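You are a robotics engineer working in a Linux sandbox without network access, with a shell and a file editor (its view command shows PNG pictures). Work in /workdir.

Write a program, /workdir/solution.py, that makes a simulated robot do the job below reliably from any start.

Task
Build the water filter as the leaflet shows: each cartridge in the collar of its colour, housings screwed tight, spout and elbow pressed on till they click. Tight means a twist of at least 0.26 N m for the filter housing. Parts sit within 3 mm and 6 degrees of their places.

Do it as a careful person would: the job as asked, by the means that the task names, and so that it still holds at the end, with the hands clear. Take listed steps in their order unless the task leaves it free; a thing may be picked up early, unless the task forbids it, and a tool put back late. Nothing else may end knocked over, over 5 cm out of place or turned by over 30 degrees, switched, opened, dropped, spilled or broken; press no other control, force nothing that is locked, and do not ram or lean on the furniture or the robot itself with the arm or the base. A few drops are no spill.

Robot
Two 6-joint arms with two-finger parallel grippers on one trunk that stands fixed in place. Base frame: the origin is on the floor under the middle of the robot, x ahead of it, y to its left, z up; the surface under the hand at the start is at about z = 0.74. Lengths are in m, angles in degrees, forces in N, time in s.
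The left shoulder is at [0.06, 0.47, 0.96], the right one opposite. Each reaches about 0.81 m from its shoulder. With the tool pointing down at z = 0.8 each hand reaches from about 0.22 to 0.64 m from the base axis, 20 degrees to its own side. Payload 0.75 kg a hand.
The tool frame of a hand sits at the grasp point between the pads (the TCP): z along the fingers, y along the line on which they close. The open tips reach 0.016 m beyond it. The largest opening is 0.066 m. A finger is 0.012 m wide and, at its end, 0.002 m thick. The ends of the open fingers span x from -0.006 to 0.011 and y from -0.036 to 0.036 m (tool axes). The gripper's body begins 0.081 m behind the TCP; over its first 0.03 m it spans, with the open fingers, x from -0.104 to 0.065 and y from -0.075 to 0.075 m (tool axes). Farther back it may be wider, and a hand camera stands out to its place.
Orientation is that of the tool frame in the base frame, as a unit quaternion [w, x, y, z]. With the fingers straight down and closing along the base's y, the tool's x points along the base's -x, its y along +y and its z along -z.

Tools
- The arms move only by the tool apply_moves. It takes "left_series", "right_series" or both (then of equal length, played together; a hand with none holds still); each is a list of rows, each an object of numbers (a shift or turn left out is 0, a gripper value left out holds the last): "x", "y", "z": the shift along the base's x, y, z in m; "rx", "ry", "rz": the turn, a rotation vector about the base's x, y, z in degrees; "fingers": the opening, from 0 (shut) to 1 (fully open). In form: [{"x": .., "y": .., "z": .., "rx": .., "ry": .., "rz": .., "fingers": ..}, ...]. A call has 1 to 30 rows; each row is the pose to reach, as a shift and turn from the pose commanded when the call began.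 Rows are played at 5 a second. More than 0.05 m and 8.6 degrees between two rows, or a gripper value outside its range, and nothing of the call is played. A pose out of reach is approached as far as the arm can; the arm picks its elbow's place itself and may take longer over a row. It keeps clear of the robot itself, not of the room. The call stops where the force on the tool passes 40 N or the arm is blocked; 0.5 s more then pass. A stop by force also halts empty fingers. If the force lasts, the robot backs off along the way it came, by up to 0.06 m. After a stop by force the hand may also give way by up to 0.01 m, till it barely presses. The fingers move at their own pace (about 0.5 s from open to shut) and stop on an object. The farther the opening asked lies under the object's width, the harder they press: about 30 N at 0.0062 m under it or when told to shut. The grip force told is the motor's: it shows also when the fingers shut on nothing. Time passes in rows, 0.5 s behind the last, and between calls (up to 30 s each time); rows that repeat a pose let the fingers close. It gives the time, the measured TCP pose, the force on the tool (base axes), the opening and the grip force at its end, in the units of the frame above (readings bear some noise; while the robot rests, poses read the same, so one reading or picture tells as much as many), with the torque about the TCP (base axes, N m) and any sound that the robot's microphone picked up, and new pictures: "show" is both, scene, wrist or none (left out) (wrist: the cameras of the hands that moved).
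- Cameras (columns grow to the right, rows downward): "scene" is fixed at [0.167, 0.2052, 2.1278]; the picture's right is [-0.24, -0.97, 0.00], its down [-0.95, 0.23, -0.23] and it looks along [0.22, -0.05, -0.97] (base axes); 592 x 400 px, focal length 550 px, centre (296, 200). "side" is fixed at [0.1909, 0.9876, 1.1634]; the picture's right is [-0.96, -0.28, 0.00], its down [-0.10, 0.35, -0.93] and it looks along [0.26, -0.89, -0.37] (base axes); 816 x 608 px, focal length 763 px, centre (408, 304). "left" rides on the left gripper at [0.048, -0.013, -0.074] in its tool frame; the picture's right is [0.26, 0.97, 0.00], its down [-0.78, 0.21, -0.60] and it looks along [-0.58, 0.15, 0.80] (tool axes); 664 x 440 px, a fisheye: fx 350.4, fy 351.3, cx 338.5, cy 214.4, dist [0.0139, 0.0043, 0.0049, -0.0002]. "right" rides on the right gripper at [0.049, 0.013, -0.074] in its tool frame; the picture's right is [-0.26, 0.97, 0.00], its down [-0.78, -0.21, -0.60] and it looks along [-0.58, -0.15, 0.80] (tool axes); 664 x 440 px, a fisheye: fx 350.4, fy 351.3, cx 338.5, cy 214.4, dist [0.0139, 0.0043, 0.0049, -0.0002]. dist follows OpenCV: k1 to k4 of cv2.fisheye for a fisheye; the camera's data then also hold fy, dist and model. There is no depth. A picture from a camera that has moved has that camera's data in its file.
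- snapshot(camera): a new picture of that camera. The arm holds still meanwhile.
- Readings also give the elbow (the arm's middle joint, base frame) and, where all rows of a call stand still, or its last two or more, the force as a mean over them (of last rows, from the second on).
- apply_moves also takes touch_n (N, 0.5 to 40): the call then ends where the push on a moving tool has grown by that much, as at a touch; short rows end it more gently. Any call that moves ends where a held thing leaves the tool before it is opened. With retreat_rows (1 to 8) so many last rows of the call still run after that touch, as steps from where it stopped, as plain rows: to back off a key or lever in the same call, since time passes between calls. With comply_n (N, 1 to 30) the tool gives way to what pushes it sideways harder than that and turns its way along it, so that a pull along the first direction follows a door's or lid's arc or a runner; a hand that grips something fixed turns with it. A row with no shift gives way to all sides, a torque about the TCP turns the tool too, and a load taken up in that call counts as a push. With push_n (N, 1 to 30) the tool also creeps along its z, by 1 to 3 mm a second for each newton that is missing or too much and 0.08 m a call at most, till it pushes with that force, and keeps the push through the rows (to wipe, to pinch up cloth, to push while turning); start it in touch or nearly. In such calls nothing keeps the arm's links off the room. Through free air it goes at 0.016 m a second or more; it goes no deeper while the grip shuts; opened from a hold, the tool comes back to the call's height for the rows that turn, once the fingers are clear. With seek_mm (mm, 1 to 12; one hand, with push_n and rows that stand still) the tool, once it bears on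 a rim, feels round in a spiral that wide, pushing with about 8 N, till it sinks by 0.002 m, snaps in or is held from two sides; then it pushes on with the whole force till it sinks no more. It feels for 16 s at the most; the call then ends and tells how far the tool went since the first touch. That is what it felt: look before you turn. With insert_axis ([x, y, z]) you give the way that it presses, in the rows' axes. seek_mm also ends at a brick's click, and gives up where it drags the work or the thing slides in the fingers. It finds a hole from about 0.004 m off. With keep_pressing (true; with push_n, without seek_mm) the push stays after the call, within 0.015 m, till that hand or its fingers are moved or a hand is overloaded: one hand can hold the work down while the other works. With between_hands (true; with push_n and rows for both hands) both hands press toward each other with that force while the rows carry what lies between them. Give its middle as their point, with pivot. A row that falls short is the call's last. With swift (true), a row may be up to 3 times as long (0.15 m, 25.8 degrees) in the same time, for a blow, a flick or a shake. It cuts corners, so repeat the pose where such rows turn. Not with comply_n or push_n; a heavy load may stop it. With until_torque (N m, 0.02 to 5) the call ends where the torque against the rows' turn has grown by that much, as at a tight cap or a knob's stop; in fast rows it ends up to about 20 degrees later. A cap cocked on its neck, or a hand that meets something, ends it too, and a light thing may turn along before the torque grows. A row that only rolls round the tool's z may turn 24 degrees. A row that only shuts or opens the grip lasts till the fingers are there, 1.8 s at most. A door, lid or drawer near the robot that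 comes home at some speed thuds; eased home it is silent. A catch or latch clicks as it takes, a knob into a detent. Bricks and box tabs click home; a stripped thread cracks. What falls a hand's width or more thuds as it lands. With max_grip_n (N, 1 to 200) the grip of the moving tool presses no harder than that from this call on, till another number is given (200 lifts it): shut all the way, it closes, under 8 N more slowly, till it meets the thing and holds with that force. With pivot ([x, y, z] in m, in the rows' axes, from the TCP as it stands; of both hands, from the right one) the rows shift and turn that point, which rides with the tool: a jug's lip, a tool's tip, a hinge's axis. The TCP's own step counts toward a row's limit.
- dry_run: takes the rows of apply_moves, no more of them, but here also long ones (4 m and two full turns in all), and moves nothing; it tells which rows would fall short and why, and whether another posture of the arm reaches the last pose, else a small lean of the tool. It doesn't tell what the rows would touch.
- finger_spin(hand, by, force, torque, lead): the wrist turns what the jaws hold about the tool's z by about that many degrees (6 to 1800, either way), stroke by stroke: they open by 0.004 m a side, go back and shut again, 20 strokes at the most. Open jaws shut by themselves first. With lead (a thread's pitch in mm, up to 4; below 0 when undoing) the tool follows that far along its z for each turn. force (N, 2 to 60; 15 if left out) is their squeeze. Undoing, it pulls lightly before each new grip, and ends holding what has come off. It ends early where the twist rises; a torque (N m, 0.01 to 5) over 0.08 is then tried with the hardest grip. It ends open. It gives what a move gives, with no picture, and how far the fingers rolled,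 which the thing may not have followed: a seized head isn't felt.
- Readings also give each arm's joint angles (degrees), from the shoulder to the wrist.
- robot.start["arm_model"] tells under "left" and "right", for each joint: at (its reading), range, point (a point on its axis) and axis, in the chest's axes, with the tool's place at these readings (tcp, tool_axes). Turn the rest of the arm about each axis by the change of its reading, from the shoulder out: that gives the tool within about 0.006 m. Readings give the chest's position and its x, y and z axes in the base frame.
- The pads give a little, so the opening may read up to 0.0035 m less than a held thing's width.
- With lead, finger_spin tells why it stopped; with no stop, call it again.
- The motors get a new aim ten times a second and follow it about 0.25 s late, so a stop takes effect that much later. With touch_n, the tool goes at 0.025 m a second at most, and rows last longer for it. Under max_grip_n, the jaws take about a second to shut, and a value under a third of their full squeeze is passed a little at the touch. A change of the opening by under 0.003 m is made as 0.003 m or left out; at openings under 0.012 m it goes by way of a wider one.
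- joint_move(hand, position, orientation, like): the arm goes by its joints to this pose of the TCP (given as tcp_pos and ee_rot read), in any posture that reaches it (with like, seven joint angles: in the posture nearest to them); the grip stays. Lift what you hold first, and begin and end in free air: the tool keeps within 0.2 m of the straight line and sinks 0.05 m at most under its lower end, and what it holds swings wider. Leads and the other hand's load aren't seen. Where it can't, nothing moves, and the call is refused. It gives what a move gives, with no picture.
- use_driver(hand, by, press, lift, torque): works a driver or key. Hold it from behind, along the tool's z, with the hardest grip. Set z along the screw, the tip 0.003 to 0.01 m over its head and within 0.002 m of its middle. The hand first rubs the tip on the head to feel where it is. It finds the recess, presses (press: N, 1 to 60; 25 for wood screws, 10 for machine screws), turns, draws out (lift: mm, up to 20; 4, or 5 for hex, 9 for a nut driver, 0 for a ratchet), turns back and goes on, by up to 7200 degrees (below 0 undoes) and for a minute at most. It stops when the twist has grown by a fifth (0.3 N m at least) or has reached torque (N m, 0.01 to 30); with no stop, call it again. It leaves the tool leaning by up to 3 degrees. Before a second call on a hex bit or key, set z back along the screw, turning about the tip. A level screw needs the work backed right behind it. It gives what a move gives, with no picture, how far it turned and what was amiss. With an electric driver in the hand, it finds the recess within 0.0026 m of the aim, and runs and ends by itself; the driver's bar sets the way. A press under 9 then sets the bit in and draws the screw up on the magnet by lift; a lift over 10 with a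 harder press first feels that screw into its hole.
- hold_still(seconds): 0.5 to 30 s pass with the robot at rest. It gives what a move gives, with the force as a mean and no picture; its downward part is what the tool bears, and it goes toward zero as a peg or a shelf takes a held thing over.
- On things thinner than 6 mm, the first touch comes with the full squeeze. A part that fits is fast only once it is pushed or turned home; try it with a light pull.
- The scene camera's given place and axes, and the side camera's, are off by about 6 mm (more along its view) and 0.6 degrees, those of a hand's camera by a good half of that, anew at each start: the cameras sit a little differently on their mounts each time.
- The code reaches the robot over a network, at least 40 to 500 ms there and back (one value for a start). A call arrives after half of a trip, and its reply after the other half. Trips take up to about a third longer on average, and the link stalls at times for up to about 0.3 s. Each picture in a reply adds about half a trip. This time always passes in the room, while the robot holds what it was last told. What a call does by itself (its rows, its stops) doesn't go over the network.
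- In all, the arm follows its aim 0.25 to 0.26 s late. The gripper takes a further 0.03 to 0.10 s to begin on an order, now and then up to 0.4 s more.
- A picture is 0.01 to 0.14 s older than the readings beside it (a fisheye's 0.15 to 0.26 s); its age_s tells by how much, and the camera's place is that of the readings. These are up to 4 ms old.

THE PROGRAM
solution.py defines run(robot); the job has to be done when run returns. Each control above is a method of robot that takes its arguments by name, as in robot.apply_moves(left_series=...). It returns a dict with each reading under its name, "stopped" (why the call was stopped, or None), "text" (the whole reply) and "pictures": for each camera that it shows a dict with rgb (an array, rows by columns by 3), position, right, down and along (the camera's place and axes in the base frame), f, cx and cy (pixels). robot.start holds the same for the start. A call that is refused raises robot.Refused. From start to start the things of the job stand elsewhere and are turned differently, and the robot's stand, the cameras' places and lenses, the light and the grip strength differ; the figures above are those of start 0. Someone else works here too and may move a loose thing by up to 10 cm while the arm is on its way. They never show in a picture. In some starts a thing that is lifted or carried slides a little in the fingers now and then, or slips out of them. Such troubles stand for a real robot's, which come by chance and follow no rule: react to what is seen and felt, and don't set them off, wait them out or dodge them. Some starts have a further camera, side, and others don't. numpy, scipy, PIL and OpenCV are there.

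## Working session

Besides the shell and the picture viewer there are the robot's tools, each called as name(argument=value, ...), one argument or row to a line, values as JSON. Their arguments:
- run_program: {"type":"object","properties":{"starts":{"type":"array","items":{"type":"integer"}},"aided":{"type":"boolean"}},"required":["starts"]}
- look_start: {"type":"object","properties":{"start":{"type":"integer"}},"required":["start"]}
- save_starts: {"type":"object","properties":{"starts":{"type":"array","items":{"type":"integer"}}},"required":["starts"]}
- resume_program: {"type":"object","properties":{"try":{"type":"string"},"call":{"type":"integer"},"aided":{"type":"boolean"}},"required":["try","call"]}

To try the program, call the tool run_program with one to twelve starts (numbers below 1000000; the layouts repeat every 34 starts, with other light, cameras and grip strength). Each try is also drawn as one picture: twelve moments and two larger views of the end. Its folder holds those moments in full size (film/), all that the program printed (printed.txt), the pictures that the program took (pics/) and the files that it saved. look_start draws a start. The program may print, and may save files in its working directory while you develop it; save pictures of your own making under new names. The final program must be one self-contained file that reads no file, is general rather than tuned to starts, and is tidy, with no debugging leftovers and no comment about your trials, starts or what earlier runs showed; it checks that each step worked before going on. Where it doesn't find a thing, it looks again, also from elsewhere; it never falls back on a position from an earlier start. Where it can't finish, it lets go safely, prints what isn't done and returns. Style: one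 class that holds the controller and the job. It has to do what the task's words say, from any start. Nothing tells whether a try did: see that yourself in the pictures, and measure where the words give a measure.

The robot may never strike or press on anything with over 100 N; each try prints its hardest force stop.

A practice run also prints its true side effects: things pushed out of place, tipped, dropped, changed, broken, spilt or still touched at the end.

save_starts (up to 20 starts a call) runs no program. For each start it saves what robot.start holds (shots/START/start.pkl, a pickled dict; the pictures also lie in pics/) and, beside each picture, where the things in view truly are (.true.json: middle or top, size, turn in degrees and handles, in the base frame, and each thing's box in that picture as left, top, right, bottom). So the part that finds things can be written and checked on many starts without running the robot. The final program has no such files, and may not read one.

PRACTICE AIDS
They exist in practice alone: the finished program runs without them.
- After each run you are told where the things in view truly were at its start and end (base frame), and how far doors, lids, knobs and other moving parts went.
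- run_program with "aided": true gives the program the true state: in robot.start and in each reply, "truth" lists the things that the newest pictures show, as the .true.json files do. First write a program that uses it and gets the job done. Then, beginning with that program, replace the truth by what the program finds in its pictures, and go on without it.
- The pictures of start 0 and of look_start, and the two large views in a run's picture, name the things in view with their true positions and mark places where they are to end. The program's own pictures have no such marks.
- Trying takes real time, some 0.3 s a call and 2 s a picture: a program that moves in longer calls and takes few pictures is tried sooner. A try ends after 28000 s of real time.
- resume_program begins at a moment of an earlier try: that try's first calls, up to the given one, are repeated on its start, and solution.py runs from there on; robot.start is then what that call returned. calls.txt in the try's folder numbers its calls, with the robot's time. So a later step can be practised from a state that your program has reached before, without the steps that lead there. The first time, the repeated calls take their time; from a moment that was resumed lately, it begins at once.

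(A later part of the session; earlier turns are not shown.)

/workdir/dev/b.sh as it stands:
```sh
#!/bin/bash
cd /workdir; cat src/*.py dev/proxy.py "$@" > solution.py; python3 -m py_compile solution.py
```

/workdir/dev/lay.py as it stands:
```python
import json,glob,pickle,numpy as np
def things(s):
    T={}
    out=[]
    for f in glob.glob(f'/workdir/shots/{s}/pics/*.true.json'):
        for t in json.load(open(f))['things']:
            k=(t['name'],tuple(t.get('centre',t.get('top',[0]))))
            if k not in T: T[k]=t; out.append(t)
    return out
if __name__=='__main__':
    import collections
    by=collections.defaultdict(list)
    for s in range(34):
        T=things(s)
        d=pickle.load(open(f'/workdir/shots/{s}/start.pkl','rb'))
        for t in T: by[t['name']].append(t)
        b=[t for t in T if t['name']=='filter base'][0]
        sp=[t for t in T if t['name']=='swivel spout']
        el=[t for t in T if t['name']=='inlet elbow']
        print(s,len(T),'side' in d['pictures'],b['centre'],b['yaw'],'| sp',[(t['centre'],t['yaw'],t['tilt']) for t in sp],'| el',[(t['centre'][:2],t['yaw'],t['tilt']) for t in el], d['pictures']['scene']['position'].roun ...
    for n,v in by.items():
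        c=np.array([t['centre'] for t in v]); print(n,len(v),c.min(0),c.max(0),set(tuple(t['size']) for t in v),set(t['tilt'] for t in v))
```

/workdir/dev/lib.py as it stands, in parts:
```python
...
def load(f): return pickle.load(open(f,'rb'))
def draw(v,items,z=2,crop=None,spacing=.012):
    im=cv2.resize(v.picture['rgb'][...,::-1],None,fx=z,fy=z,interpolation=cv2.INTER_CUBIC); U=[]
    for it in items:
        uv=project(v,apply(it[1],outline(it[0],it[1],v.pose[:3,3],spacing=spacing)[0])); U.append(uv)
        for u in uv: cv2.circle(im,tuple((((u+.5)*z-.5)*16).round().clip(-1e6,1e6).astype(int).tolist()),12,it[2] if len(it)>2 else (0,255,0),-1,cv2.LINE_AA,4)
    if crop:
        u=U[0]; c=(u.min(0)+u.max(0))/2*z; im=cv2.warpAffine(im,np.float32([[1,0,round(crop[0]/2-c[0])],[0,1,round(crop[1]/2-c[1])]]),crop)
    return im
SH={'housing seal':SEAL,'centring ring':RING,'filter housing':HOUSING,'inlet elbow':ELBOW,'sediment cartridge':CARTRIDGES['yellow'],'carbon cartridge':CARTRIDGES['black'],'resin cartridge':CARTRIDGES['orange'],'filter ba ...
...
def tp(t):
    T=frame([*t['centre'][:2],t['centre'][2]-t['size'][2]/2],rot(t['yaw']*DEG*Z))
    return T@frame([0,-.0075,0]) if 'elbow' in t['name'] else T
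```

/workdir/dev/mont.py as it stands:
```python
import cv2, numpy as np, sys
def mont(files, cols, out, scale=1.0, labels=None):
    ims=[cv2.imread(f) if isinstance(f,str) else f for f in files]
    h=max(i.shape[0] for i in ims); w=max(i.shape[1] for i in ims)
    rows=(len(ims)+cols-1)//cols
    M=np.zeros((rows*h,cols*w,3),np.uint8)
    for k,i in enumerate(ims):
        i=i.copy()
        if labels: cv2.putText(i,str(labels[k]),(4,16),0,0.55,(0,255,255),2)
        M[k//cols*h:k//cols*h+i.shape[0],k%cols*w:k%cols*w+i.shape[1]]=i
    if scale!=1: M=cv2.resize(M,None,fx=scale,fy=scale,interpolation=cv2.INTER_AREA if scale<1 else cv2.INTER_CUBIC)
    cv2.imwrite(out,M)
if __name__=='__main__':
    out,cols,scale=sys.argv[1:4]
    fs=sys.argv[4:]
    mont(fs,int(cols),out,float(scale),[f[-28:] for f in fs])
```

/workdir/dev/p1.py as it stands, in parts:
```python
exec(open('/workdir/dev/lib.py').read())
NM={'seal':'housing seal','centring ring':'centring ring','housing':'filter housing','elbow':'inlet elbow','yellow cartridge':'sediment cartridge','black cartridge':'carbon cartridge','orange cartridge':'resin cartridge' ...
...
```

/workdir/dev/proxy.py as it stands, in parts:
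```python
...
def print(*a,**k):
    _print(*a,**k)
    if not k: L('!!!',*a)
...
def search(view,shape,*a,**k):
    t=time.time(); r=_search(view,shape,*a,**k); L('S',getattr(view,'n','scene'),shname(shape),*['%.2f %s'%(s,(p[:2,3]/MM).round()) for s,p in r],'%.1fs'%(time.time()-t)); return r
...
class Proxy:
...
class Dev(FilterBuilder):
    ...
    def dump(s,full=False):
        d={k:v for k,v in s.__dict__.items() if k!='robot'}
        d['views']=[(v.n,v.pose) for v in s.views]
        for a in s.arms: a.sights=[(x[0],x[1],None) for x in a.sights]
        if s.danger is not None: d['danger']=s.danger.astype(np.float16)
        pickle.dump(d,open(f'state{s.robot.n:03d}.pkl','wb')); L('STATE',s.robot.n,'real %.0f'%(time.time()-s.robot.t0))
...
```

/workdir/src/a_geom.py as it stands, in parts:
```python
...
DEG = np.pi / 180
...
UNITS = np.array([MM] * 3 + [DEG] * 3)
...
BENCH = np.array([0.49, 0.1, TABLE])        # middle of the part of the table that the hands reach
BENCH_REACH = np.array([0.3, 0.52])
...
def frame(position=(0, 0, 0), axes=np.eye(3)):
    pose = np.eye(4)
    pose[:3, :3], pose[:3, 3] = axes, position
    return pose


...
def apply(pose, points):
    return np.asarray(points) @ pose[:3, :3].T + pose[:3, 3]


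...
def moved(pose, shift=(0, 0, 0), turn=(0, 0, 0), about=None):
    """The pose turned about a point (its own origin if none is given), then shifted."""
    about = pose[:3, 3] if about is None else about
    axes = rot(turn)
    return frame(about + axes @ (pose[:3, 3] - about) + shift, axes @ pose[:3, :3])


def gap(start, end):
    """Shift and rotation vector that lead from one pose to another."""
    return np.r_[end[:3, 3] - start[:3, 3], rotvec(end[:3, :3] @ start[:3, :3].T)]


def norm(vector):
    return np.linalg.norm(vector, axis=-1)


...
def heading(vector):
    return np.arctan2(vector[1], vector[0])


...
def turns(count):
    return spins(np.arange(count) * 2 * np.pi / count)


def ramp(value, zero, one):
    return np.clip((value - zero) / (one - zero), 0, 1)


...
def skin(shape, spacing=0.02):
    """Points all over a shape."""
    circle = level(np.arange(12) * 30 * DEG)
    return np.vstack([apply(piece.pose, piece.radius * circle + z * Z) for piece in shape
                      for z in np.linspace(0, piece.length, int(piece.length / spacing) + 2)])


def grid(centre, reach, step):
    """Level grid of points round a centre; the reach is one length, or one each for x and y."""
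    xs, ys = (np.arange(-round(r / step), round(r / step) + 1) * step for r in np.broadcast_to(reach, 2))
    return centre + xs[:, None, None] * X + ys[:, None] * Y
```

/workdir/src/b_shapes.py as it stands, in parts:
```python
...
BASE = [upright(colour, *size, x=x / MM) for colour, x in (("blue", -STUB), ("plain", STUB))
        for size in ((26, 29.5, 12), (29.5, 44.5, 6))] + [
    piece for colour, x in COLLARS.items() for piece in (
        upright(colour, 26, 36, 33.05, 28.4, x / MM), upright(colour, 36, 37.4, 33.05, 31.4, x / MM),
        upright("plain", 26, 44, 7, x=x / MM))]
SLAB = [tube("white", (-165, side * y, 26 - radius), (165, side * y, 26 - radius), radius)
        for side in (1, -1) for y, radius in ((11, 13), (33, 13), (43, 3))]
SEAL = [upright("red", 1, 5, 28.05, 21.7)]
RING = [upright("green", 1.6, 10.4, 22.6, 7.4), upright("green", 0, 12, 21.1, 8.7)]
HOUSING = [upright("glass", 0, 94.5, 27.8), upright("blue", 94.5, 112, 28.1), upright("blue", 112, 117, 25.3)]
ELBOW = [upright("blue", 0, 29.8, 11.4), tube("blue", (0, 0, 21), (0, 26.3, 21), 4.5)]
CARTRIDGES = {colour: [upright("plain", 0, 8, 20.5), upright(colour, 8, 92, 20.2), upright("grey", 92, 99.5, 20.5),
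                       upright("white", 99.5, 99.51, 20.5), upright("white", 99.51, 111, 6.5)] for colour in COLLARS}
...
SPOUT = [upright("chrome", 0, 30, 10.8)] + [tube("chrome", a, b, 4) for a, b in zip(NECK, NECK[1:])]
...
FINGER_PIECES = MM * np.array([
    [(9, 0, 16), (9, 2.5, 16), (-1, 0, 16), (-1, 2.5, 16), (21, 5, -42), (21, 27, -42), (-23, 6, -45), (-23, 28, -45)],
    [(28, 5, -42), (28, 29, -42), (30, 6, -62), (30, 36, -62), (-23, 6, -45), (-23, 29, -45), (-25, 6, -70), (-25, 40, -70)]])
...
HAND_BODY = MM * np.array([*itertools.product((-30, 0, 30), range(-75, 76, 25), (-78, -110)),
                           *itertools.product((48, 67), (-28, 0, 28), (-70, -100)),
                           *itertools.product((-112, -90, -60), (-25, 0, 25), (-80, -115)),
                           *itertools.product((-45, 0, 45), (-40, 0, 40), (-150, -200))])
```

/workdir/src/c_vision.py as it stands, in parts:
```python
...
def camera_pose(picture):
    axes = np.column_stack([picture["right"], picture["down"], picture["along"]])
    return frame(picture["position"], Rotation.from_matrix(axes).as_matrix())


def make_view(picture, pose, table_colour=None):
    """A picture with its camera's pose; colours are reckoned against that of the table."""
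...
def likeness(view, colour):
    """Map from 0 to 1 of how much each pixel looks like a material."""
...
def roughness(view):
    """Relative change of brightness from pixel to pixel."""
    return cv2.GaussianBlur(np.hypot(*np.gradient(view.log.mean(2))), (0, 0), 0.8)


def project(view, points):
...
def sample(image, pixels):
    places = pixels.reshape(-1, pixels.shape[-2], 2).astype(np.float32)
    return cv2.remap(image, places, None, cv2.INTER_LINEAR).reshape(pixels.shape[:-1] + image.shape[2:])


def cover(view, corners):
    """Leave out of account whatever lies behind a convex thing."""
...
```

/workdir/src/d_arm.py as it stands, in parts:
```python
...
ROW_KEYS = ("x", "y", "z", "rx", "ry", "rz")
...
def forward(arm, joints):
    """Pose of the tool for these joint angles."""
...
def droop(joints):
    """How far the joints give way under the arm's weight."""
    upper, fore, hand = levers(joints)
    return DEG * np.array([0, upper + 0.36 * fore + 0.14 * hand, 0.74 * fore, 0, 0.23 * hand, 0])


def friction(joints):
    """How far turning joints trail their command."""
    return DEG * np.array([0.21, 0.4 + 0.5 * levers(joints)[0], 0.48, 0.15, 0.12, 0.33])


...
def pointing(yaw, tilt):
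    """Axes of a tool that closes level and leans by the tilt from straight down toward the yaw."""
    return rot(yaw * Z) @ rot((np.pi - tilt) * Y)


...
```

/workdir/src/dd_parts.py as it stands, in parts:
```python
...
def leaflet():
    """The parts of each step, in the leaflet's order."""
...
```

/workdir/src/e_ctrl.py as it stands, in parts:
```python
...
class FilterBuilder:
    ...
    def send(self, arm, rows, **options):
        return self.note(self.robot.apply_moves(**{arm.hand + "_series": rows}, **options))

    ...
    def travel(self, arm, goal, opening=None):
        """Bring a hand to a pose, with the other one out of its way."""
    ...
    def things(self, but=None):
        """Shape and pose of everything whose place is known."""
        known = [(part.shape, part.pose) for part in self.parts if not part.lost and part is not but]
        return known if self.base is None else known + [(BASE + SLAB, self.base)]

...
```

```bash
cd /workdir && grep -m1 "would meet" runs/019_start1/log.txt | cut -c100-400; grep -h "^go" runs/019_start[23]/log.txt | tr '\n' ';'; echo; grep -A32 "TAKE centring ring left slot 0.082" runs/019_start2/log.txt | cut -c1-120; python3 -c "
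import pickle; d=pickle.load(open('shots/0/start.pkl','rb')); print(d['text'][:50]); print(d.keys())"
```

```text
roached as far as the arm can: row 3 (row 3: the arm would meet the robot's body; short by 0.007 m and 0.0 degrees)
go 1 [-0.5 -0.3 0.4 -0.2 -0.3 -0.3];go 3 [-0.3 -0. 0.1 0. 0.1 -0.4];go 2 [-0.5 -0.6 0.2 -0.2 -0.1 -0.3];go 1 [-0.3 0.4 -1.3 0. -0.2 0.2];go 3 [-0. -0.9 0.4 -0.1 0. -0. ];go 2 [-0.3 -0.1 1. -0.1 0.2 0.3];go 1 [-0.4 -0.6 -0.7 0.1 0.3 -0.1];go 2 [-0.4 0.1 -0.4 0.1 0. -0.3];go 3 [0.8 0.8 0.7 -0. 0.2 -0. ];go 2 [-0.6 0.4 -0.1 0. 0.1 0.3];go 2 [0.1 -0.4 0.6 0. 0.1 -0.1];go 1 [-0.8 0.4 0.5 -0.3 -0. 0.1];go 2 [0.4 -0.4 -0.2 -0.2 0. -0.2];go 2 [-0.2 -0.2 -1.3 0. 0.1 0.2];go 1 [-0.1 -0.4 0.7 -0.1 -0.1 -0.1];go 3 [0.4 0.7 -1.5 0.1 0. 0.3];go 3 [0.3 1.3 0.5 0.3 0. -0. ];go 3 [-1.4 -1.2 0.1 0.1 -0.2 -0. ];go 1 [-0.2 -0.5 0.2 -0.1 0. 0.1];go 3 [-0.3 0.2 -0.6 0. -0. 0.2];go 1 [-0.5 -0.3 0.5 0.2 -0. -0.4];go 3 [-0.5 1.5 0.9 0.1 0. -0. ];
TAKE centring ring left slot 0.082 tilt 24 z9 [-69. 64. -33. 27. 50. -75.]
c[153] l 18 t392 6.8s [307.4 -39.2 805.6] F [0. -1. 3.] Mz -0.04 w60.5/0
c[154] snap left 2.5s
S 154 ring 0.88 [328. -42.] 0.0s
F 154 ring 0.89 [0.7 0.2 -1.3 -0.1 0.1 4.2]
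c[155] l 6 t395 3.0s [327.6 -43.4 759.3] F [-4. 11. 4.] Mz 0.19 w60.5/0
go 1 [-0.1 -0.4 0.7 -0.1 -0.1 -0.1]
c[156] l 1 15 t397 2.2s [328.8 -43.4 759. ] F [-4. 10. 2.] Mz -0.11 w44.7/13
TOOK w44.7 true [60.4 -135.1] foot 0 yaw 241 tilt 0 err [-1.6 0.1 -1.1] B [0.459, 0.104] -88.0
c[157] l 20 t402 9.3s [462.3 21.6 910.4] F [1. -2. 3.] Mz 0.03 w44.7/12
c[158] snap left 2.4s
F 158 ring 0.76 [-1.4 0. 1.5 1.4 -0.8 3.3]
F 158 BASE 0.44 [-0.2 0.2 -0.3 0. -0. -0. ]
S 158 BASE 0.17 [415. 16.] 5.1s
F 158 BASE 0.88 [2. -0.3 -0.1 -0. 0. 0.5]
c[159] l 8 t410 10.5s [492.6 -16.5 911.9] F [2. -2. 3.] Mz -0.07 w44.7/13
c[160] snap left 2.5s
F 160 ring 0.81 [0.1 0.1 -0.1 2.1 0. 4.4]
F 160 BASE 0.00 [0. 0. 0. 0. 0. 0.]
S 160 BASE 0.09 [459. -95.] 1.4s
F 160 BASE 0.05 [2.7 -3.3 -0.9 0. -0. 0. ]
c[161] l 4 t414 5.1s [489. -18. 899.4] F [-2. 1. 3.] Mz 0.1 w44.7/13
c[162] l 4 t416 3.2s [488.6 -18.8 900.5] F [1. -2. 3.] Mz 0.1 w44.7/12
c[163] l 4 t418 3.3s [491. -16.7 898.7] F [3. -3. 3.] Mz 0.11 w44.7/12
go 3 [0.4 0.7 -1.5 0.1 0. 0.3]
c[164] l 5 t420 3.4s [490.9 -16.8 886.1] F [-1. 2. 2.] Mz 0.06 w44.7/13
c[165] l 2 t421 2.3s [490.9 -16.8 883.4] F [3. -3. 3.] Mz -0.08 w44.7/13
c[166] l 1 200 t423 2.4s [491. -17.2 883.3] F [2. -4. -0.] Mz 0.01 w59.8/0 ** heard: thud
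c[167] l 5 t425 1.9s [478.9 -3.7 929.2] F [13. -13. -0.] Mz -0.06 w59.8/0
c[168] snap left 2.3s
F 168 BASE 0.00 [0. 0. 0. 0. 0. 0.]
S 168 BASE 0.09 [471. -41.] 1.3s
F 168 BASE 0.09 [5.1 -1.2 -0.2 -0. 0. 0.9]
clock: 0.0
left_tcp_pos: [0.3339, 0.1147, 0.9905]

dict_keys(['stopped', 'text', 'clock', 'left_tcp_pos', 'left_ee_rot', 'left_contact_force', 'left_moment', 'left_grip_width', 'left_grip_force', 'left_joint angles', 'left_elbow', 'right_tcp_pos', 'right_ee_rot', 'right_contact_force', 'right_moment', 'right_grip_width', 'right_grip_force', 'right_joint angles', 'right_elbow', 'chest position', 'chest axes', 'pictures', 'arm_model'])
```

```bash
cd /workdir && cat >> dev/lib.py <<'E'
SN=dict(BASE=BASE,seal=SEAL,ring=RING,housing=HOUSING,elbow=ELBOW,spout=SPOUT,**CARTRIDGES)
def lv(d,n=None):
    c=load(d if n is None else f'/workdir/runs/{d}/v{n:03d}.pkl'); p=c['picture']
    if p['rgb'].ndim<3: p['rgb']=cv2.imdecode(p['rgb'],1)
    v=make_view(p,c['pose'],c['table_colour']); v.c=c; v.n=n
    for sg in(1,-1):
        for q in FINGER_PIECES: cover(v,apply(c['tool'],(q+Y*c['opening']/2)*[1,sg,1]))
    return v
def fits(d):
    f=open(f'/workdir/runs/{d}/fits.pkl','rb'); o=[]
    while 1:
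        try: r=pickle.load(f)
        except Exception: return o
        o.append(SimpleNamespace(d=d,n=r[0],name=r[1],shape=SN.get(r[1]),start=r[2],pose=r[3],su=r[4],spread=r[5],about=r[6],spans=r[7],others=[(SN.get(a,BASE+SLAB),b) for a,b in r[8]]))
E
cat > dev/v.py <<'E'
# usage: v.py cols scale run:n,n,n ...
exec(open('/workdir/dev/lib.py').read())
ims=[];lab=[]
for a in sys.argv[3:]:
    d,ns=a.split(':'); d=d.replace('_','_start') if 'start' not in d else d; F=fits(d)
    for n in map(int,ns.split(',')):
        v=lv(d,n); ims.append(draw(v,[(f.shape,f.pose,(0,255,0) if f.su>.5 else (255,0,255)) for f in F if f.n==n and f.shape],float(sys.argv[2]),spacing=.02)); lab.append(f'{d[9:]}:{n}')
mont(ims,int(sys.argv[1]),'/workdir/dev/a.png',1,lab)
E
python3 dev/v.py 3 0.8 019_2:158,148 019_3:54,60,66,72; grep -E "^[FS] .*spout" runs/019_start[123]/log.txt | cut -c15-
```

```text
1/log.txt:S scene spout 0.66 [308. -243.] 0.61 [649. 489.] 0.55 [602. -239.] 3.2s
1/log.txt:S 47 spout 0.68 [312. -241.] 0.36 [288. -263.] 1.4s
1/log.txt:F 47 spout 0.70 [4.8 3. -14. 1.4 -7.2 -2. ]
2/log.txt:S scene spout 0.57 [250. 483.] 0.56 [250. 155.] 0.52 [303. -200.] 3.1s
2/log.txt:S 29 spout 0.38 [246. 465.] 0.36 [246. 347.] 0.7s
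2/log.txt:F 29 spout 0.58 [3.3 1.7 -3.1 -13.7 6.7 -4.9]
2/log.txt:S 70 spout 0.16 [257. 470.] 0.0s
2/log.txt:F 70 spout 0.36 [-0.5 3.9 -0.5 -2.3 -0.8 -0.9]
2/log.txt:S 72 spout 0.40 [244. 430.] 0.40 [253. 360.] 0.9s
2/log.txt:F 72 spout 0.60 [-1.5 1.1 2.4 -3.4 10.7 -0.2]
2/log.txt:S 74 spout 0.12 [253. 444.] 0.02 [231. 422.] 0.1s
2/log.txt:F 74 spout 0.40 [0.6 -1.8 -1.3 4. 1.9 -0.9]
2/log.txt:F 74 spout 0.27 [3.2 0.8 -2.1 2.5 -1.7 2.5]
2/log.txt:S 77 spout 0.42 [244. 198.] 0.39 [243. 228.] 1.0s
2/log.txt:F 77 spout 0.67 [1.3 1.2 2.2 0. 5.5 0.2]
2/log.txt:S 79 spout 0.28 [250. 187.] 0.0s
2/log.txt:F 79 spout 0.58 [2.3 2.9 -2. -10.4 -5. -0.9]
2/log.txt:S 81 spout 0.24 [246. 184.] 0.0s
2/log.txt:F 81 spout 0.51 [0.5 -2.1 -5.1 -5.3 -6.5 0.8]
2/log.txt:S 83 spout 0.51 [243. 300.] 0.50 [243. 268.] 0.8s
2/log.txt:F 83 spout 0.61 [-8.4 2.1 12.1 -4. -2.7 -1.4]
3/log.txt:S scene spout 0.65 [554. -60.] 0.56 [702. -190.] 0.55 [250. 413.] 2.6s
3/log.txt:S 33 spout 0.67 [546. -62.] 0.30 [586. -80.] 0.9s
3/log.txt:F 33 spout 0.83 [7. 0.6 -8.6 4.3 6.8 1.2]Traceback (most recent call last):
  File "/workdir/dev/v.py", line 7, in <module>
    v=lv(d,n); ims.append(draw(v,[(f.shape,f.pose,(0,255,0) if f.su>.5 else (255,0,255)) for f in F if f.n==n and f.shape],float(sys.argv[2]),spacing=.02)); lab.append(f'{d[9:]}:{n}')
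  File "<string>", line 34, in lv
  File "<string>", line 8, in load
FileNotFoundError: [Errno 2] No such file or directory: '/workdir/runs/019_start2/v148.pkl'
```

View /workdir/dev/a.png

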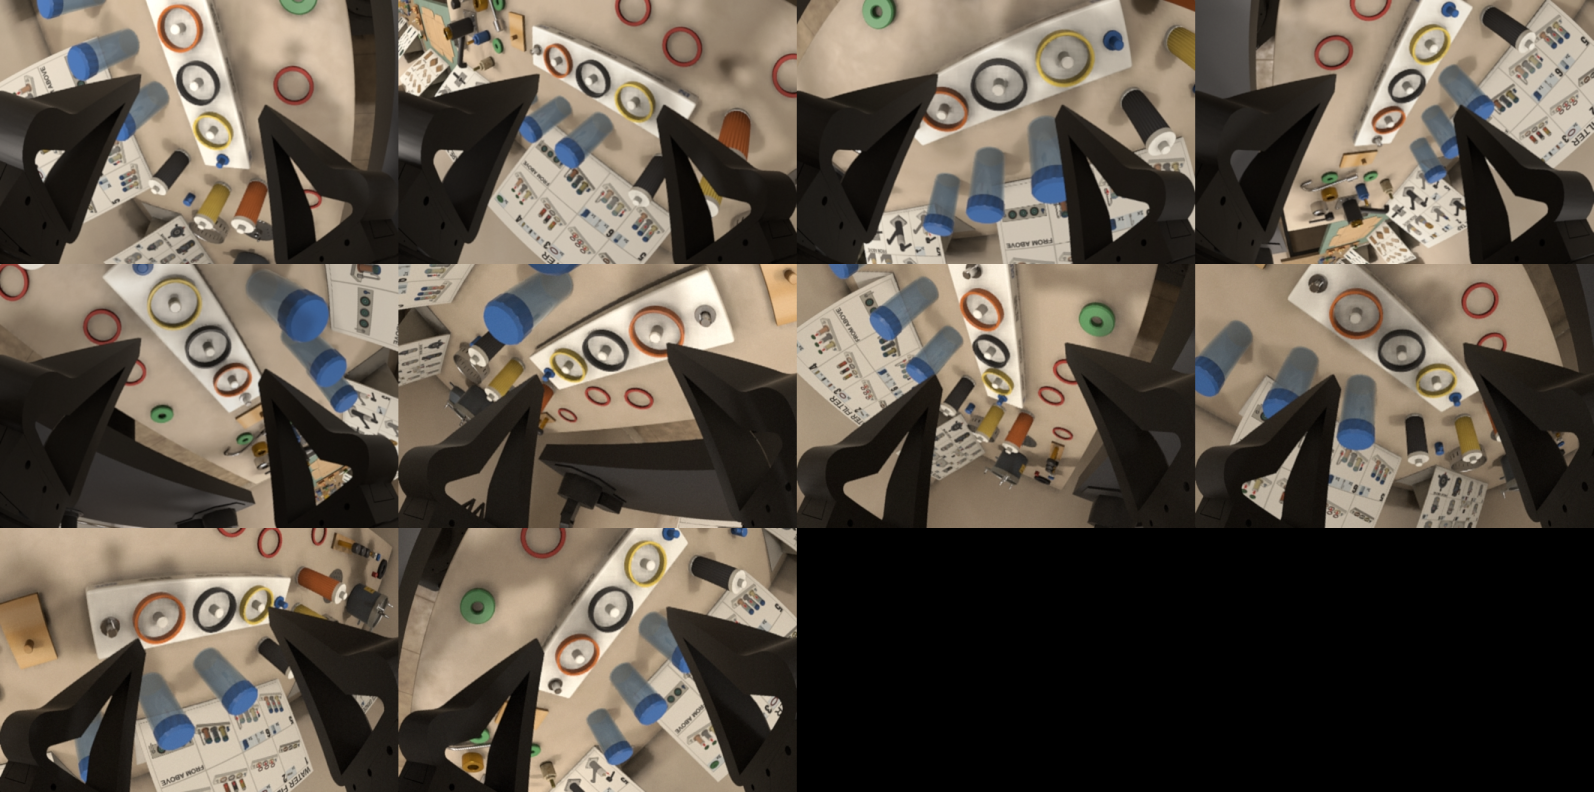

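```bash
cd /workdir && sed -i 's/^ims=\[\];lab=\[\]/import os; os.system("rm -f \/workdir\/dev\/a.png"); ims=[];lab=[]/' dev/v.py && python3 dev/v.py 3 0.8 019_2:158,29 019_1:47 019_3:54,60,33
```

```text
(no output)
```

View /workdir/dev/a.png

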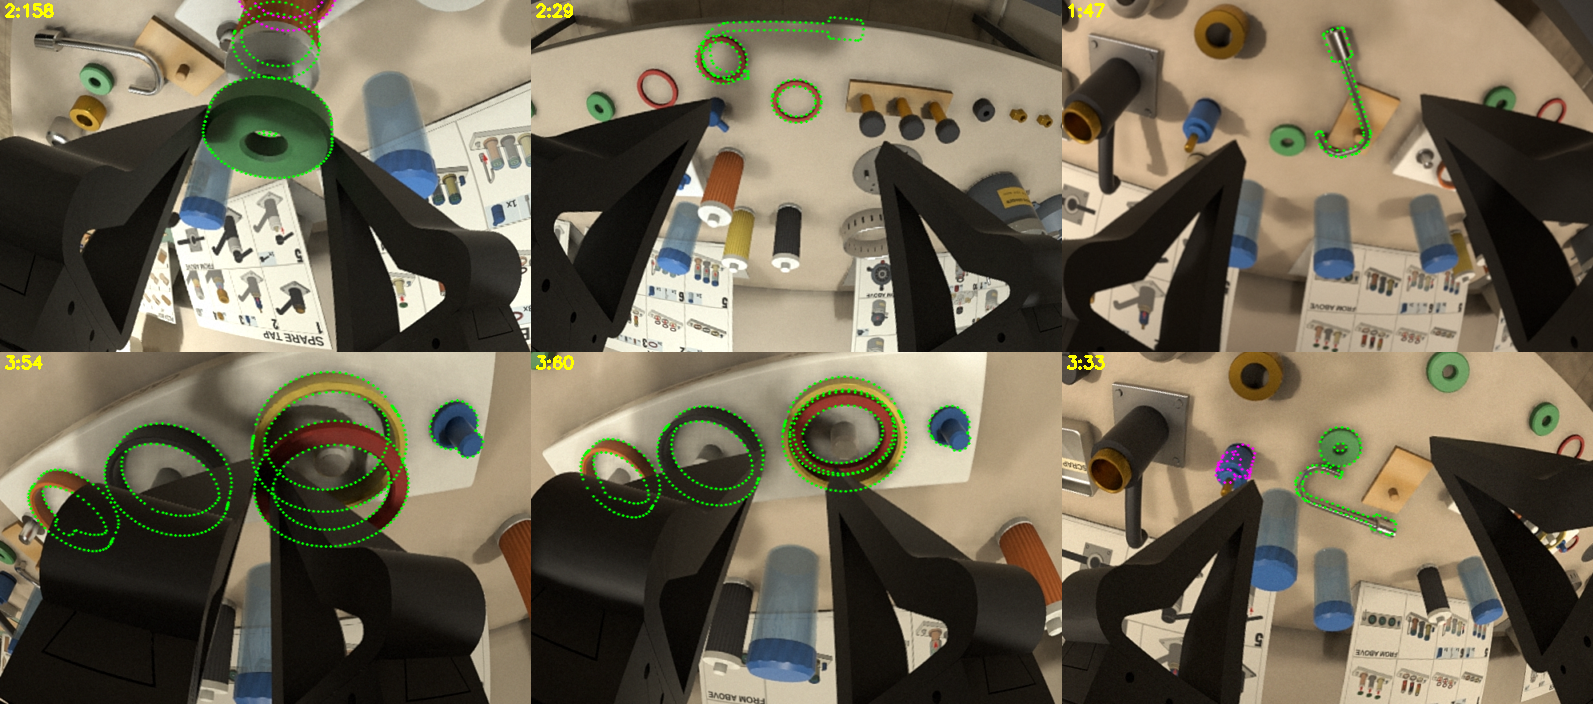

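```bash
cd /workdir && python3 - <<'E'
exec(open('/workdir/dev/lib.py').read())
ims=[]
for d,n in (('019_start1',47),('019_start3',33)):
    v=lv(d,n); f=[f for f in fits(d) if f.n==n and f.name=='spout'][0]
    ims.append(draw(v,[(SPOUT,f.pose)],3,(520,520)))
v=lv('runs/015_start2/v031.pkl'); ims.append(draw(v,[(SPOUT,load('dev/spout2.pkl'))],3,(520,520)))
mont(ims,3,'dev/a.png')
E
ls runs/016_start2/v* runs/017_start2/v*
```

```text
runs/016_start2/v002.pkl
runs/016_start2/v007.pkl
runs/016_start2/v009.pkl
runs/016_start2/v013.pkl
runs/016_start2/v015.pkl
runs/016_start2/v032.pkl
runs/017_start2/v001.pkl
```

View /workdir/dev/a.png

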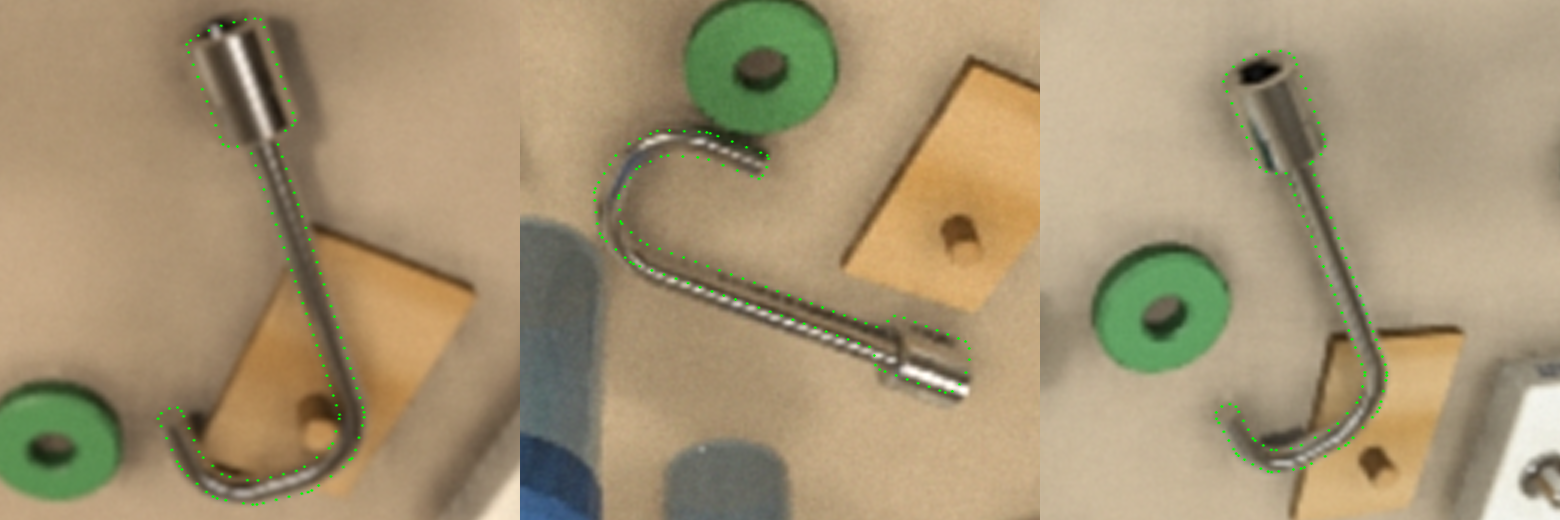

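```bash
cd /workdir && cat > dev/x2.py <<'E'
def run(robot):
    j=Dev(Proxy(robot)); a=j.arms[0]; D=[]
    G=frame([.4,.15,.95],pointing(-45*DEG,10*DEG)); j.travel(a,G)
    for y in (.05,.3,.47):
      for yaw in (0,-45,-90,-150):
        for x in (.18,.21,.24,.27):
            T=frame([x,y,.95],pointing(yaw*DEG,0)); U=moved(T,-.21*Z); o=forward(a,a.aim)
            r=robot.dry_run(left_series=[dict(zip(ROW_KEYS,(gap(o,P)/[1,1,1,DEG,DEG,DEG]).tolist())) for P in (T,U)]); D.append((U,r['text']))
    pickle.dump(D,open('dry.pkl','wb')); K=[]
    def to(tag,*aims):
        o=forward(a,a.aim); j.send(a,[dict(zip(ROW_KEYS,(gap(o,forward(a,q))/[1,1,1,DEG,DEG,DEG]).tolist())) for q in aims]); a.aim=aims[-1]; K.append((tag,a.aim,a.read))
    q=a.aim.copy(); s=np.array([1,1,1,1,-1,1])*DEG
    for k in range(10): to('A',q-1.8*s,q-1.8*s,q,q)
    for k in range(10): to('B',q-1.8*s,q-1.8*s,q-.5*s,q-.25*s,q-.1*s,q,q)
    for k in range(6): to('Z',q)
    for k in range(12): to('I',q+.08*(k+1)*s)
    q=a.aim.copy()
    for k in range(10): to('C',*[q+m*s for m in (1,-.9,.8,-.7,.6,-.5,.4,-.3,.2,-.1,0)])
    pickle.dump(K,open('k.pkl','wb'))
E
dev/b.sh dev/x2.py
```

```text
(no output)
```

run_program(
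  starts=[1],
  aided=true,
)

```text
start 1: the program ran to its end; ended at 92 s after 98 calls; force stops 0; side effects: none; picture: runs/020_start1/film.png
truly, at the start (base frame, m): filter base middle [0.389, 0.071, 0.763], turned -88.0 degrees; housing seal middle [0.279, 0.287, 0.743], turned 21.0 degrees; sediment cartridge middle [0.568, 0.158, 0.795], turned -52.0 degrees; centring ring middle [0.267, 0.178, 0.746], turned -56.0 degrees; housing seal middle [0.388, 0.384, 0.743], turned -83.0 degrees; carbon cartridge middle [0.497, 0.143, 0.795], turned -157.0 degrees; centring ring middle [0.291, -0.015, 0.746], turned 86.0 degrees; housing seal middle [0.259, 0.087, 0.743], turned -61.0 degrees; resin cartridge middle [0.548, 0.239, 0.795], turned 58.0 degrees; centring ring middle [0.454, -0.23, 0.746], turned -8.0 degrees; filter housing middle [0.503, 0.023, 0.798], turned 82.0 degrees; filter housing middle [0.577, -0.257, 0.798], turned -170.0 degrees; filter housing middle [0.557, -0.125, 0.798], turned -130.0 degrees; inlet elbow middle [0.471, 0.282, 0.755], turned -89.0 degrees; swivel spout middle [0.38, -0.203, 0.752], turned 92.0 degrees; spout holder middle [0.395, -0.159, 0.751], turned -88.0 degrees
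truly, at the end (base frame, m): filter base middle [0.389, 0.071, 0.763], turned -88.0 degrees; housing seal middle [0.279, 0.287, 0.743], turned 21.0 degrees; sediment cartridge middle [0.568, 0.158, 0.795], turned -52.0 degrees; centring ring middle [0.267, 0.178, 0.746], turned -56.0 degrees; housing seal middle [0.388, 0.384, 0.743], turned -83.0 degrees; carbon cartridge middle [0.497, 0.143, 0.795], turned -157.0 degrees; centring ring middle [0.291, -0.015, 0.746], turned 86.0 degrees; housing seal middle [0.259, 0.087, 0.743], turned -61.0 degrees; resin cartridge middle [0.548, 0.239, 0.795], turned 58.0 degrees; centring ring middle [0.454, -0.23, 0.746], turned -8.0 degrees; filter housing middle [0.503, 0.023, 0.798], turned 82.0 degrees; filter housing middle [0.577, -0.257, 0.798], turned -170.0 degrees; filter housing middle [0.557, -0.125, 0.798], turned -130.0 degrees; inlet elbow middle [0.471, 0.282, 0.755], turned -89.0 degrees; swivel spout middle [0.38, -0.203, 0.752], turned 92.0 degrees; tall thumb nut middle [0.278, 0.433, 0.775], turned -90.0 degrees
```

```bash
cd /workdir && python3 - <<'E'
exec(open('/workdir/dev/lib.py').read())
D=load('runs/020_start1/dry.pkl'); print(D[0][1][:300])
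for U,t in D:
    m=re.findall(r"row 2: ([^;]*); short by ([\d.]+)",t) or re.findall(r"(meet)[^\d]*([\d.]+)",t)
    if m and 'meet' in m[0][0]:
        P=apply(moved(U,float(m[0][1])*Z),HAND_BODY); print(U[:2,3],round(heading(-U[:3,0])/DEG),m[0][1],'minx %.3f z %.3f'%(P[:,0].min(),P[:,2].min()),end='; ')
K=load('runs/020_start1/k.pkl'); print()
for t,q,r in K: print(t,((r-q-droop(r))/DEG*100).round().astype(int),end='; ')
E
```

```text
left hand would fall short: row 2 (row 2: the arm would meet the robot's body; short by 0.113 m and 0.0 degrees; no clear posture reaches the last pose from here)
[0.18 0.05] 0 0.113 minx 0.113 z 0.923; [0.21 0.05] 0 0.026 minx 0.143 z 0.836; [0.24 0.05] 0 0.014 minx 0.173 z 0.824; [0.18 0.05] -45 0.113 minx 0.106 z 0.923; [0.21 0.05] -45 0.105 minx 0.136 z 0.915; [0.24 0.05] -45 0.021 minx 0.166 z 0.831; [0.18 0.05] -90 0.113 minx 0.105 z 0.923; [0.21 0.05] -90 0.113 minx 0.135 z 0.923; [0.24 0.05] -90 0.024 minx 0.165 z 0.834; [0.18 0.05] -150 0.111 minx 0.071 z 0.921; [0.21 0.05] -150 0.084 minx 0.101 z 0.894; [0.18 0.3 ] 0 0.113 minx 0.113 z 0.923; [0.21 0.3 ] 0 0.026 minx 0.143 z 0.836; [0.24 0.3 ] 0 0.014 minx 0.173 z 0.824; [0.18 0.3 ] -45 0.113 minx 0.106 z 0.923; [0.21 0.3 ] -45 0.105 minx 0.136 z 0.915; [0.24 0.3 ] -45 0.021 minx 0.166 z 0.831; [0.18 0.3 ] -90 0.113 minx 0.105 z 0.923; [0.21 0.3 ] -90 0.113 minx 0.135 z 0.923; [0.24 0.3 ] -90 0.024 minx 0.165 z 0.834; [0.18 0.3 ] -150 0.111 minx 0.071 z 0.921; [0.21 0.3 ] -150 0.085 minx 0.101 z 0.895; [0.18 0.47] 0 0.138 minx 0.113 z 0.948; [0.21 0.47] 0 0.085 minx 0.143 z 0.895; [0.24 0.47] 0 0.013 minx 0.173 z 0.823; [0.18 0.47] -45 0.181 minx 0.106 z 0.991; [0.21 0.47] -45 0.123 minx 0.136 z 0.933; [0.24 0.47] -45 0.021 minx 0.166 z 0.831; [0.18 0.47] -90 0.189 minx 0.105 z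 0.999; [0.21 0.47] -90 0.138 minx 0.135 z 0.948; [0.24 0.47] -90 0.068 minx 0.165 z 0.878; [0.18 0.47] -150 0.17 minx 0.071 z 0.980; [0.21 0.47] -150 0.11 minx 0.101 z 0.920; [0.24 0.47] -150 0.074 minx 0.131 z 0.884; [0.27 0.47] -150 0.025 minx 0.161 z 0.835; 
A [  15 -110  -12  -21   18   12]; A [ 22 -71 -65 -26  42  20]; A [-19 -67 -32   9   3 -33]; A [  5 -71   2  -9 -56 -13]; A [ -4 -41 -65 -21  11 -18]; A [  5 -39 -62 -22   6  -8]; A [ -8 -83  -6 -17 -14 -12]; A [  3 -80 -36  -9  -9 -16]; A [ 20 -51 -73 -29  16 -31]; A [ 14 -45 -71 -29   7 -22]; B [-20 -46 -92  -9  22 -38]; B [-26 -83  -2   8 -36 -40]; B [ -8 -99   0 -17 -30 -38]; B [ -8 -84  -9 -18 -37 -23]; B [-21 -67 -50   2   6 -33]; B [ -2 -62 -29 -20  24   5]; B [-24 -92 -23  -3 -10 -49]; B [-11 -61 -65 -23   7 -14]; B [ -9 -55 -37   1 -19 -31]; B [ -8 -45 -64 -27   0 -19]; Z [ -6 -47 -57 -28  -4 -17]; Z [ -8 -38 -68 -20  12 -22]; Z [ -7 -39 -65 -20  10 -21]; Z [ -4 -33 -68 -21   7 -18]; Z [ -5 -39 -53 -16 -11 -26]; Z [ -8 -33 -63  -7   7 -32]; I [-14 -47 -57 -16   8 -37]; I [-11 -43 -62   3  23 -18]; I [-25 -45 -61   8  19 -37]; I [-25 -48 -55  -1   9 -47]; I [-17 -57 -40 -11  -5 -39]; I [ -5 -63 -39 -23  -8 -25]; I [-11 -77 -12   3 -18 -33]; I [-10 -79 -20 -11  -4 -19]; I [  0 -66 -27 -27  -8  -7]; I [ -5 -58 -38 -32  13 -12]; I [-14 -49 -36   2  21 -16]; I [-19 -55 -45   7  32 -37]; C [ 29 -11   2 -16 -16  -6]; C [ 21 -13   8  -3 -17  -9]; C [ 24   0  10 -20 -24   1]; C [ 40   1  10 -29  22  35]; C [33 -1 12 -6  3  4]; C [ 33   0  24 -14  13   7]; C [ 38   6  13 -12   7  22]; C [ 20   0  21 -14 -21  20]; C [ 28  -2  44 -23  16  16]; C [ 15  -1 -15  -7   6 -13]; 
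```

```bash
cd /workdir && python3 - <<'E'
exec(open('/workdir/dev/lib.py').read())
np.set_printoptions(precision=2)
K=load('runs/020_start1/k.pkl'); a=SimpleNamespace(hand='left',errors=np.zeros(15))
for tag in 'ABZIC':
    d=np.array([r-q-droop(r) for t,q,r in K if t==tag]); c=np.array([gap(forward(a,q+droop(r)),forward(a,r))/UNITS for t,q,r in K if t==tag])
    print(tag,'mean',d.mean(0)/DEG,'sd',d.std(0)/DEG,'cart sd',c.std(0),'step',np.diff(c,axis=0).std(0))
print(K[0][1]/DEG,friction(K[0][1])/DEG)
for t,q,r in K[19:38]: print(t,((r-K[19][2])/DEG*100).round().astype(int),(gap(forward(a,q+droop(r)),forward(a,r))/UNITS)[:3].round(1))
E
```

```text
A mean [ 0.05 -0.66 -0.42 -0.17  0.02 -0.12] sd [0.12 0.21 0.27 0.11 0.25 0.16] cart sd [0.91 0.81 1.08 0.1  0.12 0.16] step [1.28 0.79 0.98 0.13 0.18 0.15]
B mean [-0.14 -0.69 -0.37 -0.11 -0.07 -0.28] sd [0.08 0.18 0.29 0.12 0.22 0.15] cart sd [0.64 0.8  0.82 0.13 0.14 0.09] step [0.77 1.12 1.37 0.2  0.23 0.16]
Z mean [-0.07 -0.38 -0.63 -0.19  0.03 -0.23] sd [0.01 0.05 0.05 0.06 0.08 0.05] cart sd [0.14 0.13 0.32 0.08 0.04 0.02] step [0.14 0.04 0.07 0.08 0.06 0.02]
I mean [-0.13 -0.57 -0.41 -0.08  0.07 -0.27] sd [0.07 0.11 0.16 0.13 0.15 0.12] cart sd [0.31 0.57 0.38 0.16 0.09 0.08] step [0.38 0.52 0.5  0.16 0.08 0.1 ]
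C mean [ 0.28 -0.02  0.13 -0.14 -0.01  0.08] sd [0.08 0.06 0.15 0.08 0.16 0.15] cart sd [0.73 0.94 1.01 0.17 0.22 0.1 ] step [1.06 1.37 1.25 0.21 0.32 0.12]
[-43.15  27.99 -12.06  -0.33  63.66   2.18] [0.21 0.63 0.48 0.15 0.12 0.33]
B [0 0 0 0 0 0] [ 1.4 -3.3  7.2]
Z [ 2 -1  6  0 -5  2] [ 1.4 -3.1  7. ]
Z [ 0  7 -5  7 12 -3] [ 1.4 -3.   6.8]
Z [ 1  6 -2  7 10 -2] [ 1.4 -2.9  6.7]
Z [ 4 12 -4  7  7  1] [ 1.7 -2.9  6.5]
Z [  2   6  10  12 -11  -6] [ 1.7 -2.8  6.2]
Z [ -1  13   0  20   7 -12] [ 1.6 -2.7  6.1]
I [  1   6  14  19  -1 -10] [ 0.9 -3.1  7. ]
I [13 18 17 46  7 18] [ 1.3 -2.2  6.8]
I [ 7 25 27 59 -5  7] [ 0.7 -3.   6.9]
I [ 15  29  40  59 -23   5] [ 0.6 -3.3  6.9]
I [ 30  29  63  56 -46  21] [ 0.6 -2.9  6.9]
I [ 51  30  72  52 -57  43] [ 1.1 -2.5  7.3]
I [ 53  25 108  87 -74  42] [ 0.6 -1.6  6.9]
I [ 62  31 107  80 -69  64] [ 0.3 -1.9  7.5]
I [ 80  52 108  72 -80  85] [ 0.8 -1.9  6.8]
I [ 83  68 105  75 -68  87] [ 0.4 -2.2  6.7]
I [ 82  85 115 118 -68  91] [ 0.3 -1.7  5.8]
I [ 85  87 114 130 -65  79] [ 0.2 -2.   6.8]
```

```bash
cd /workdir && cat > dev/t30.py <<'E'
exec(open('/workdir/dev/lib.py').read())
import os
if not os.path.exists('dev/scenes.pkl'):
    S=[]
    L=[(int(d.split('start')[1]),load(d+'/scene.pkl')['picture'],1) for d in sorted(glob.glob('runs/018*'))]
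    for d in sorted(glob.glob('runs/019*')):
        f=sorted(glob.glob(d+'/pics/*scene.png'))[1]; n=int(d.split('start')[1]); c=dict(load(f'shots/{n}/start.pkl')['pictures']['scene']); c['rgb']=cv2.imread(f)[...,::-1]; L.append((n,c,1))
    L+=[(n,load(f'shots/{n}/start.pkl')['pictures']['scene'],0) for n in range(4,34)]
    for n,c,parked in L:
        T=things(n%34); v=make_view(c,camera_pose(c)); sh=[]
        for t in T:
            if t['name'] in('housing seal','centring ring'):
                (s,p),=search(v,SH[t['name']],turns(1),tp(t)[:3,3],.035)
                if s>.4: sh.append(tp(t)[:3,3]-p[:3,3])
        if len(sh)<2: continue
        v.pose=moved(v.pose,np.median(sh,0)); sp=[t for t in T if t['name']=='swivel spout']
        if not sp: continue
        dark=sample(likeness(v,'black'),project(v,grid(np.array(sp[0]['centre']),.06,.005))).mean()
        if parked or dark<.2: S.append((n,c,v.pose,T))
    pickle.dump(S,open('dev/scenes.pkl','wb'))
S=load('dev/scenes.pkl'); sp=leaflet()[4][0]
def variant(v,k):
    st,br=norm(v.chroma),np.exp(v.log.max(2)); r=roughness(v); g=v.log.mean(2)
    if k==0: return ramp(r,.01,.09)*ramp(st,.4,.25)
    if k==1: return np.maximum(ramp(r,.01,.09),ramp(br,.6,.4))*ramp(st,.4,.25)
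    if k==2: return np.maximum(ramp(r,.015,.16),ramp(br,.6,.4))*ramp(st,.4,.25)
    if k==3:
        med=cv2.medianBlur(np.uint8((g*60+160).clip(0,255)),21)/60-160/60
        return ramp(cv2.GaussianBlur(abs(g-med),(0,0),.7),.03,.22)*ramp(st,.4,.25)
for n,c,P,T in S:
    o=[]
    for k in map(int,sys.argv[1:]):
        v=make_view(c,P); t0=[t for t in T if t['name']=='swivel spout'][0]
        for t in T:
            if t['name'] in SH:
                for piece in SH[t['name']]+(SLAB if 'base' in t['name'] else []): cover(v,apply(tp(t),skin([piece],1)))
        if k>=0: v.maps['chrome']=variant(v,k).astype(np.float32)
        f=search(v,SPOUT,sp.rests,BENCH,BENCH_REACH,12,margin=.004,step=.0025); ok=[norm(apply(p,sp.middle)[:2]-t0['centre'][:2])<.025 for s,p in f]
        o.append('%.2f/%.2f'%(max([s for (s,p),g in zip(f,ok) if g]+[0]),max(s for (s,p),g in zip(f,ok) if not g)))
    print(n,*o,end=' | ',flush=True)
E
python3 dev/t30.py 0 1 2 3
```

```text
34 0.00/0.63 0.00/0.62 0.00/0.56 0.48/0.47 | 45 0.56/0.57 0.56/0.57 0.54/0.56 0.63/0.51 | 53 0.61/0.61 0.61/0.61 0.62/0.51 0.51/0.51 | 58 0.65/0.57 0.65/0.57 0.67/0.53 0.55/0.47 | 59 0.58/0.58 0.58/0.57 0.43/0.56 0.48/0.48 | 61 0.65/0.59 0.65/0.59 0.70/0.55 0.63/0.52 | 1 0.67/0.61 0.67/0.60 0.59/0.52 0.47/0.46 | 2 0.52/0.57 0.52/0.56 0.56/0.53 0.52/0.44 | 3 0.66/0.56 0.66/0.56 0.78/0.57 0.71/0.55 | 5 0.57/0.63 0.57/0.59 0.50/0.57 0.00/0.51 | 6 0.62/0.58 0.62/0.56 0.54/0.51 0.45/0.53 | 7 0.59/0.62 0.59/0.62 0.60/0.58 0.59/0.55 | 9 0.59/0.58 0.59/0.58 0.60/0.54 0.59/0.51 | 10 0.51/0.62 0.00/0.61 0.46/0.54 0.00/0.46 | 12 0.67/0.56 0.67/0.56 0.63/0.55 0.56/0.53 | 15 0.00/0.57 0.00/0.57 0.00/0.54 0.00/0.53 | 16 0.61/0.60 0.61/0.59 0.00/0.57 0.47/0.59 | 18 0.52/0.62 0.52/0.62 0.00/0.58 0.00/0.59 | 19 0.57/0.54 0.57/0.54 0.57/0.53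 0.00/0.52 | 21 0.61/0.62 0.61/0.62 0.53/0.54 0.00/0.53 | 22 0.56/0.65 0.56/0.65 0.56/0.61 0.00/0.55 | 23 0.62/0.56 0.62/0.56 0.55/0.50 0.70/0.55 | 24 0.54/0.61 0.54/0.56 0.53/0.56 0.58/0.50 | 25 0.55/0.56 0.55/0.56 0.55/0.52 0.52/0.48 | 26 0.61/0.61 0.61/0.61 0.63/0.62 0.62/0.58 | 27 0.53/0.54 0.53/0.54 0.52/0.50 0.52/0.49 | 28 0.63/0.60 0.63/0.60 0.45/0.59 0.50/0.56 | 29 0.57/0.59 0.57/0.57 0.56/0.61 0.00/0.56 | 30 0.55/0.55 0.55/0.55 0.00/0.54 0.56/0.53 | 31 0.56/0.58 0.56/0.57 0.00/0.52 0.46/0.51 | 33 0.61/0.64 0.61/0.60 0.50/0.64 0.49/0.59 | 
```

```bash
cd /workdir && cat > dev/t31.py <<'E'
exec(open('/workdir/dev/lib.py').read())
S=load('dev/scenes.pkl'); ims=[];lab=[]
for n,c,P,T in S:
    v=make_view(c,P); t0=[t for t in T if t['name']=='swivel spout'][0]
    px=project(v,grid(np.array(t0['centre']),.11,.0012)); ims.append(sample(c['rgb'],px)[::-1,::-1,::-1].copy()); lab.append(n)
mont(ims,8,'dev/a.png',1,lab)
E
python3 dev/t31.py
```

```text
(no output)
```

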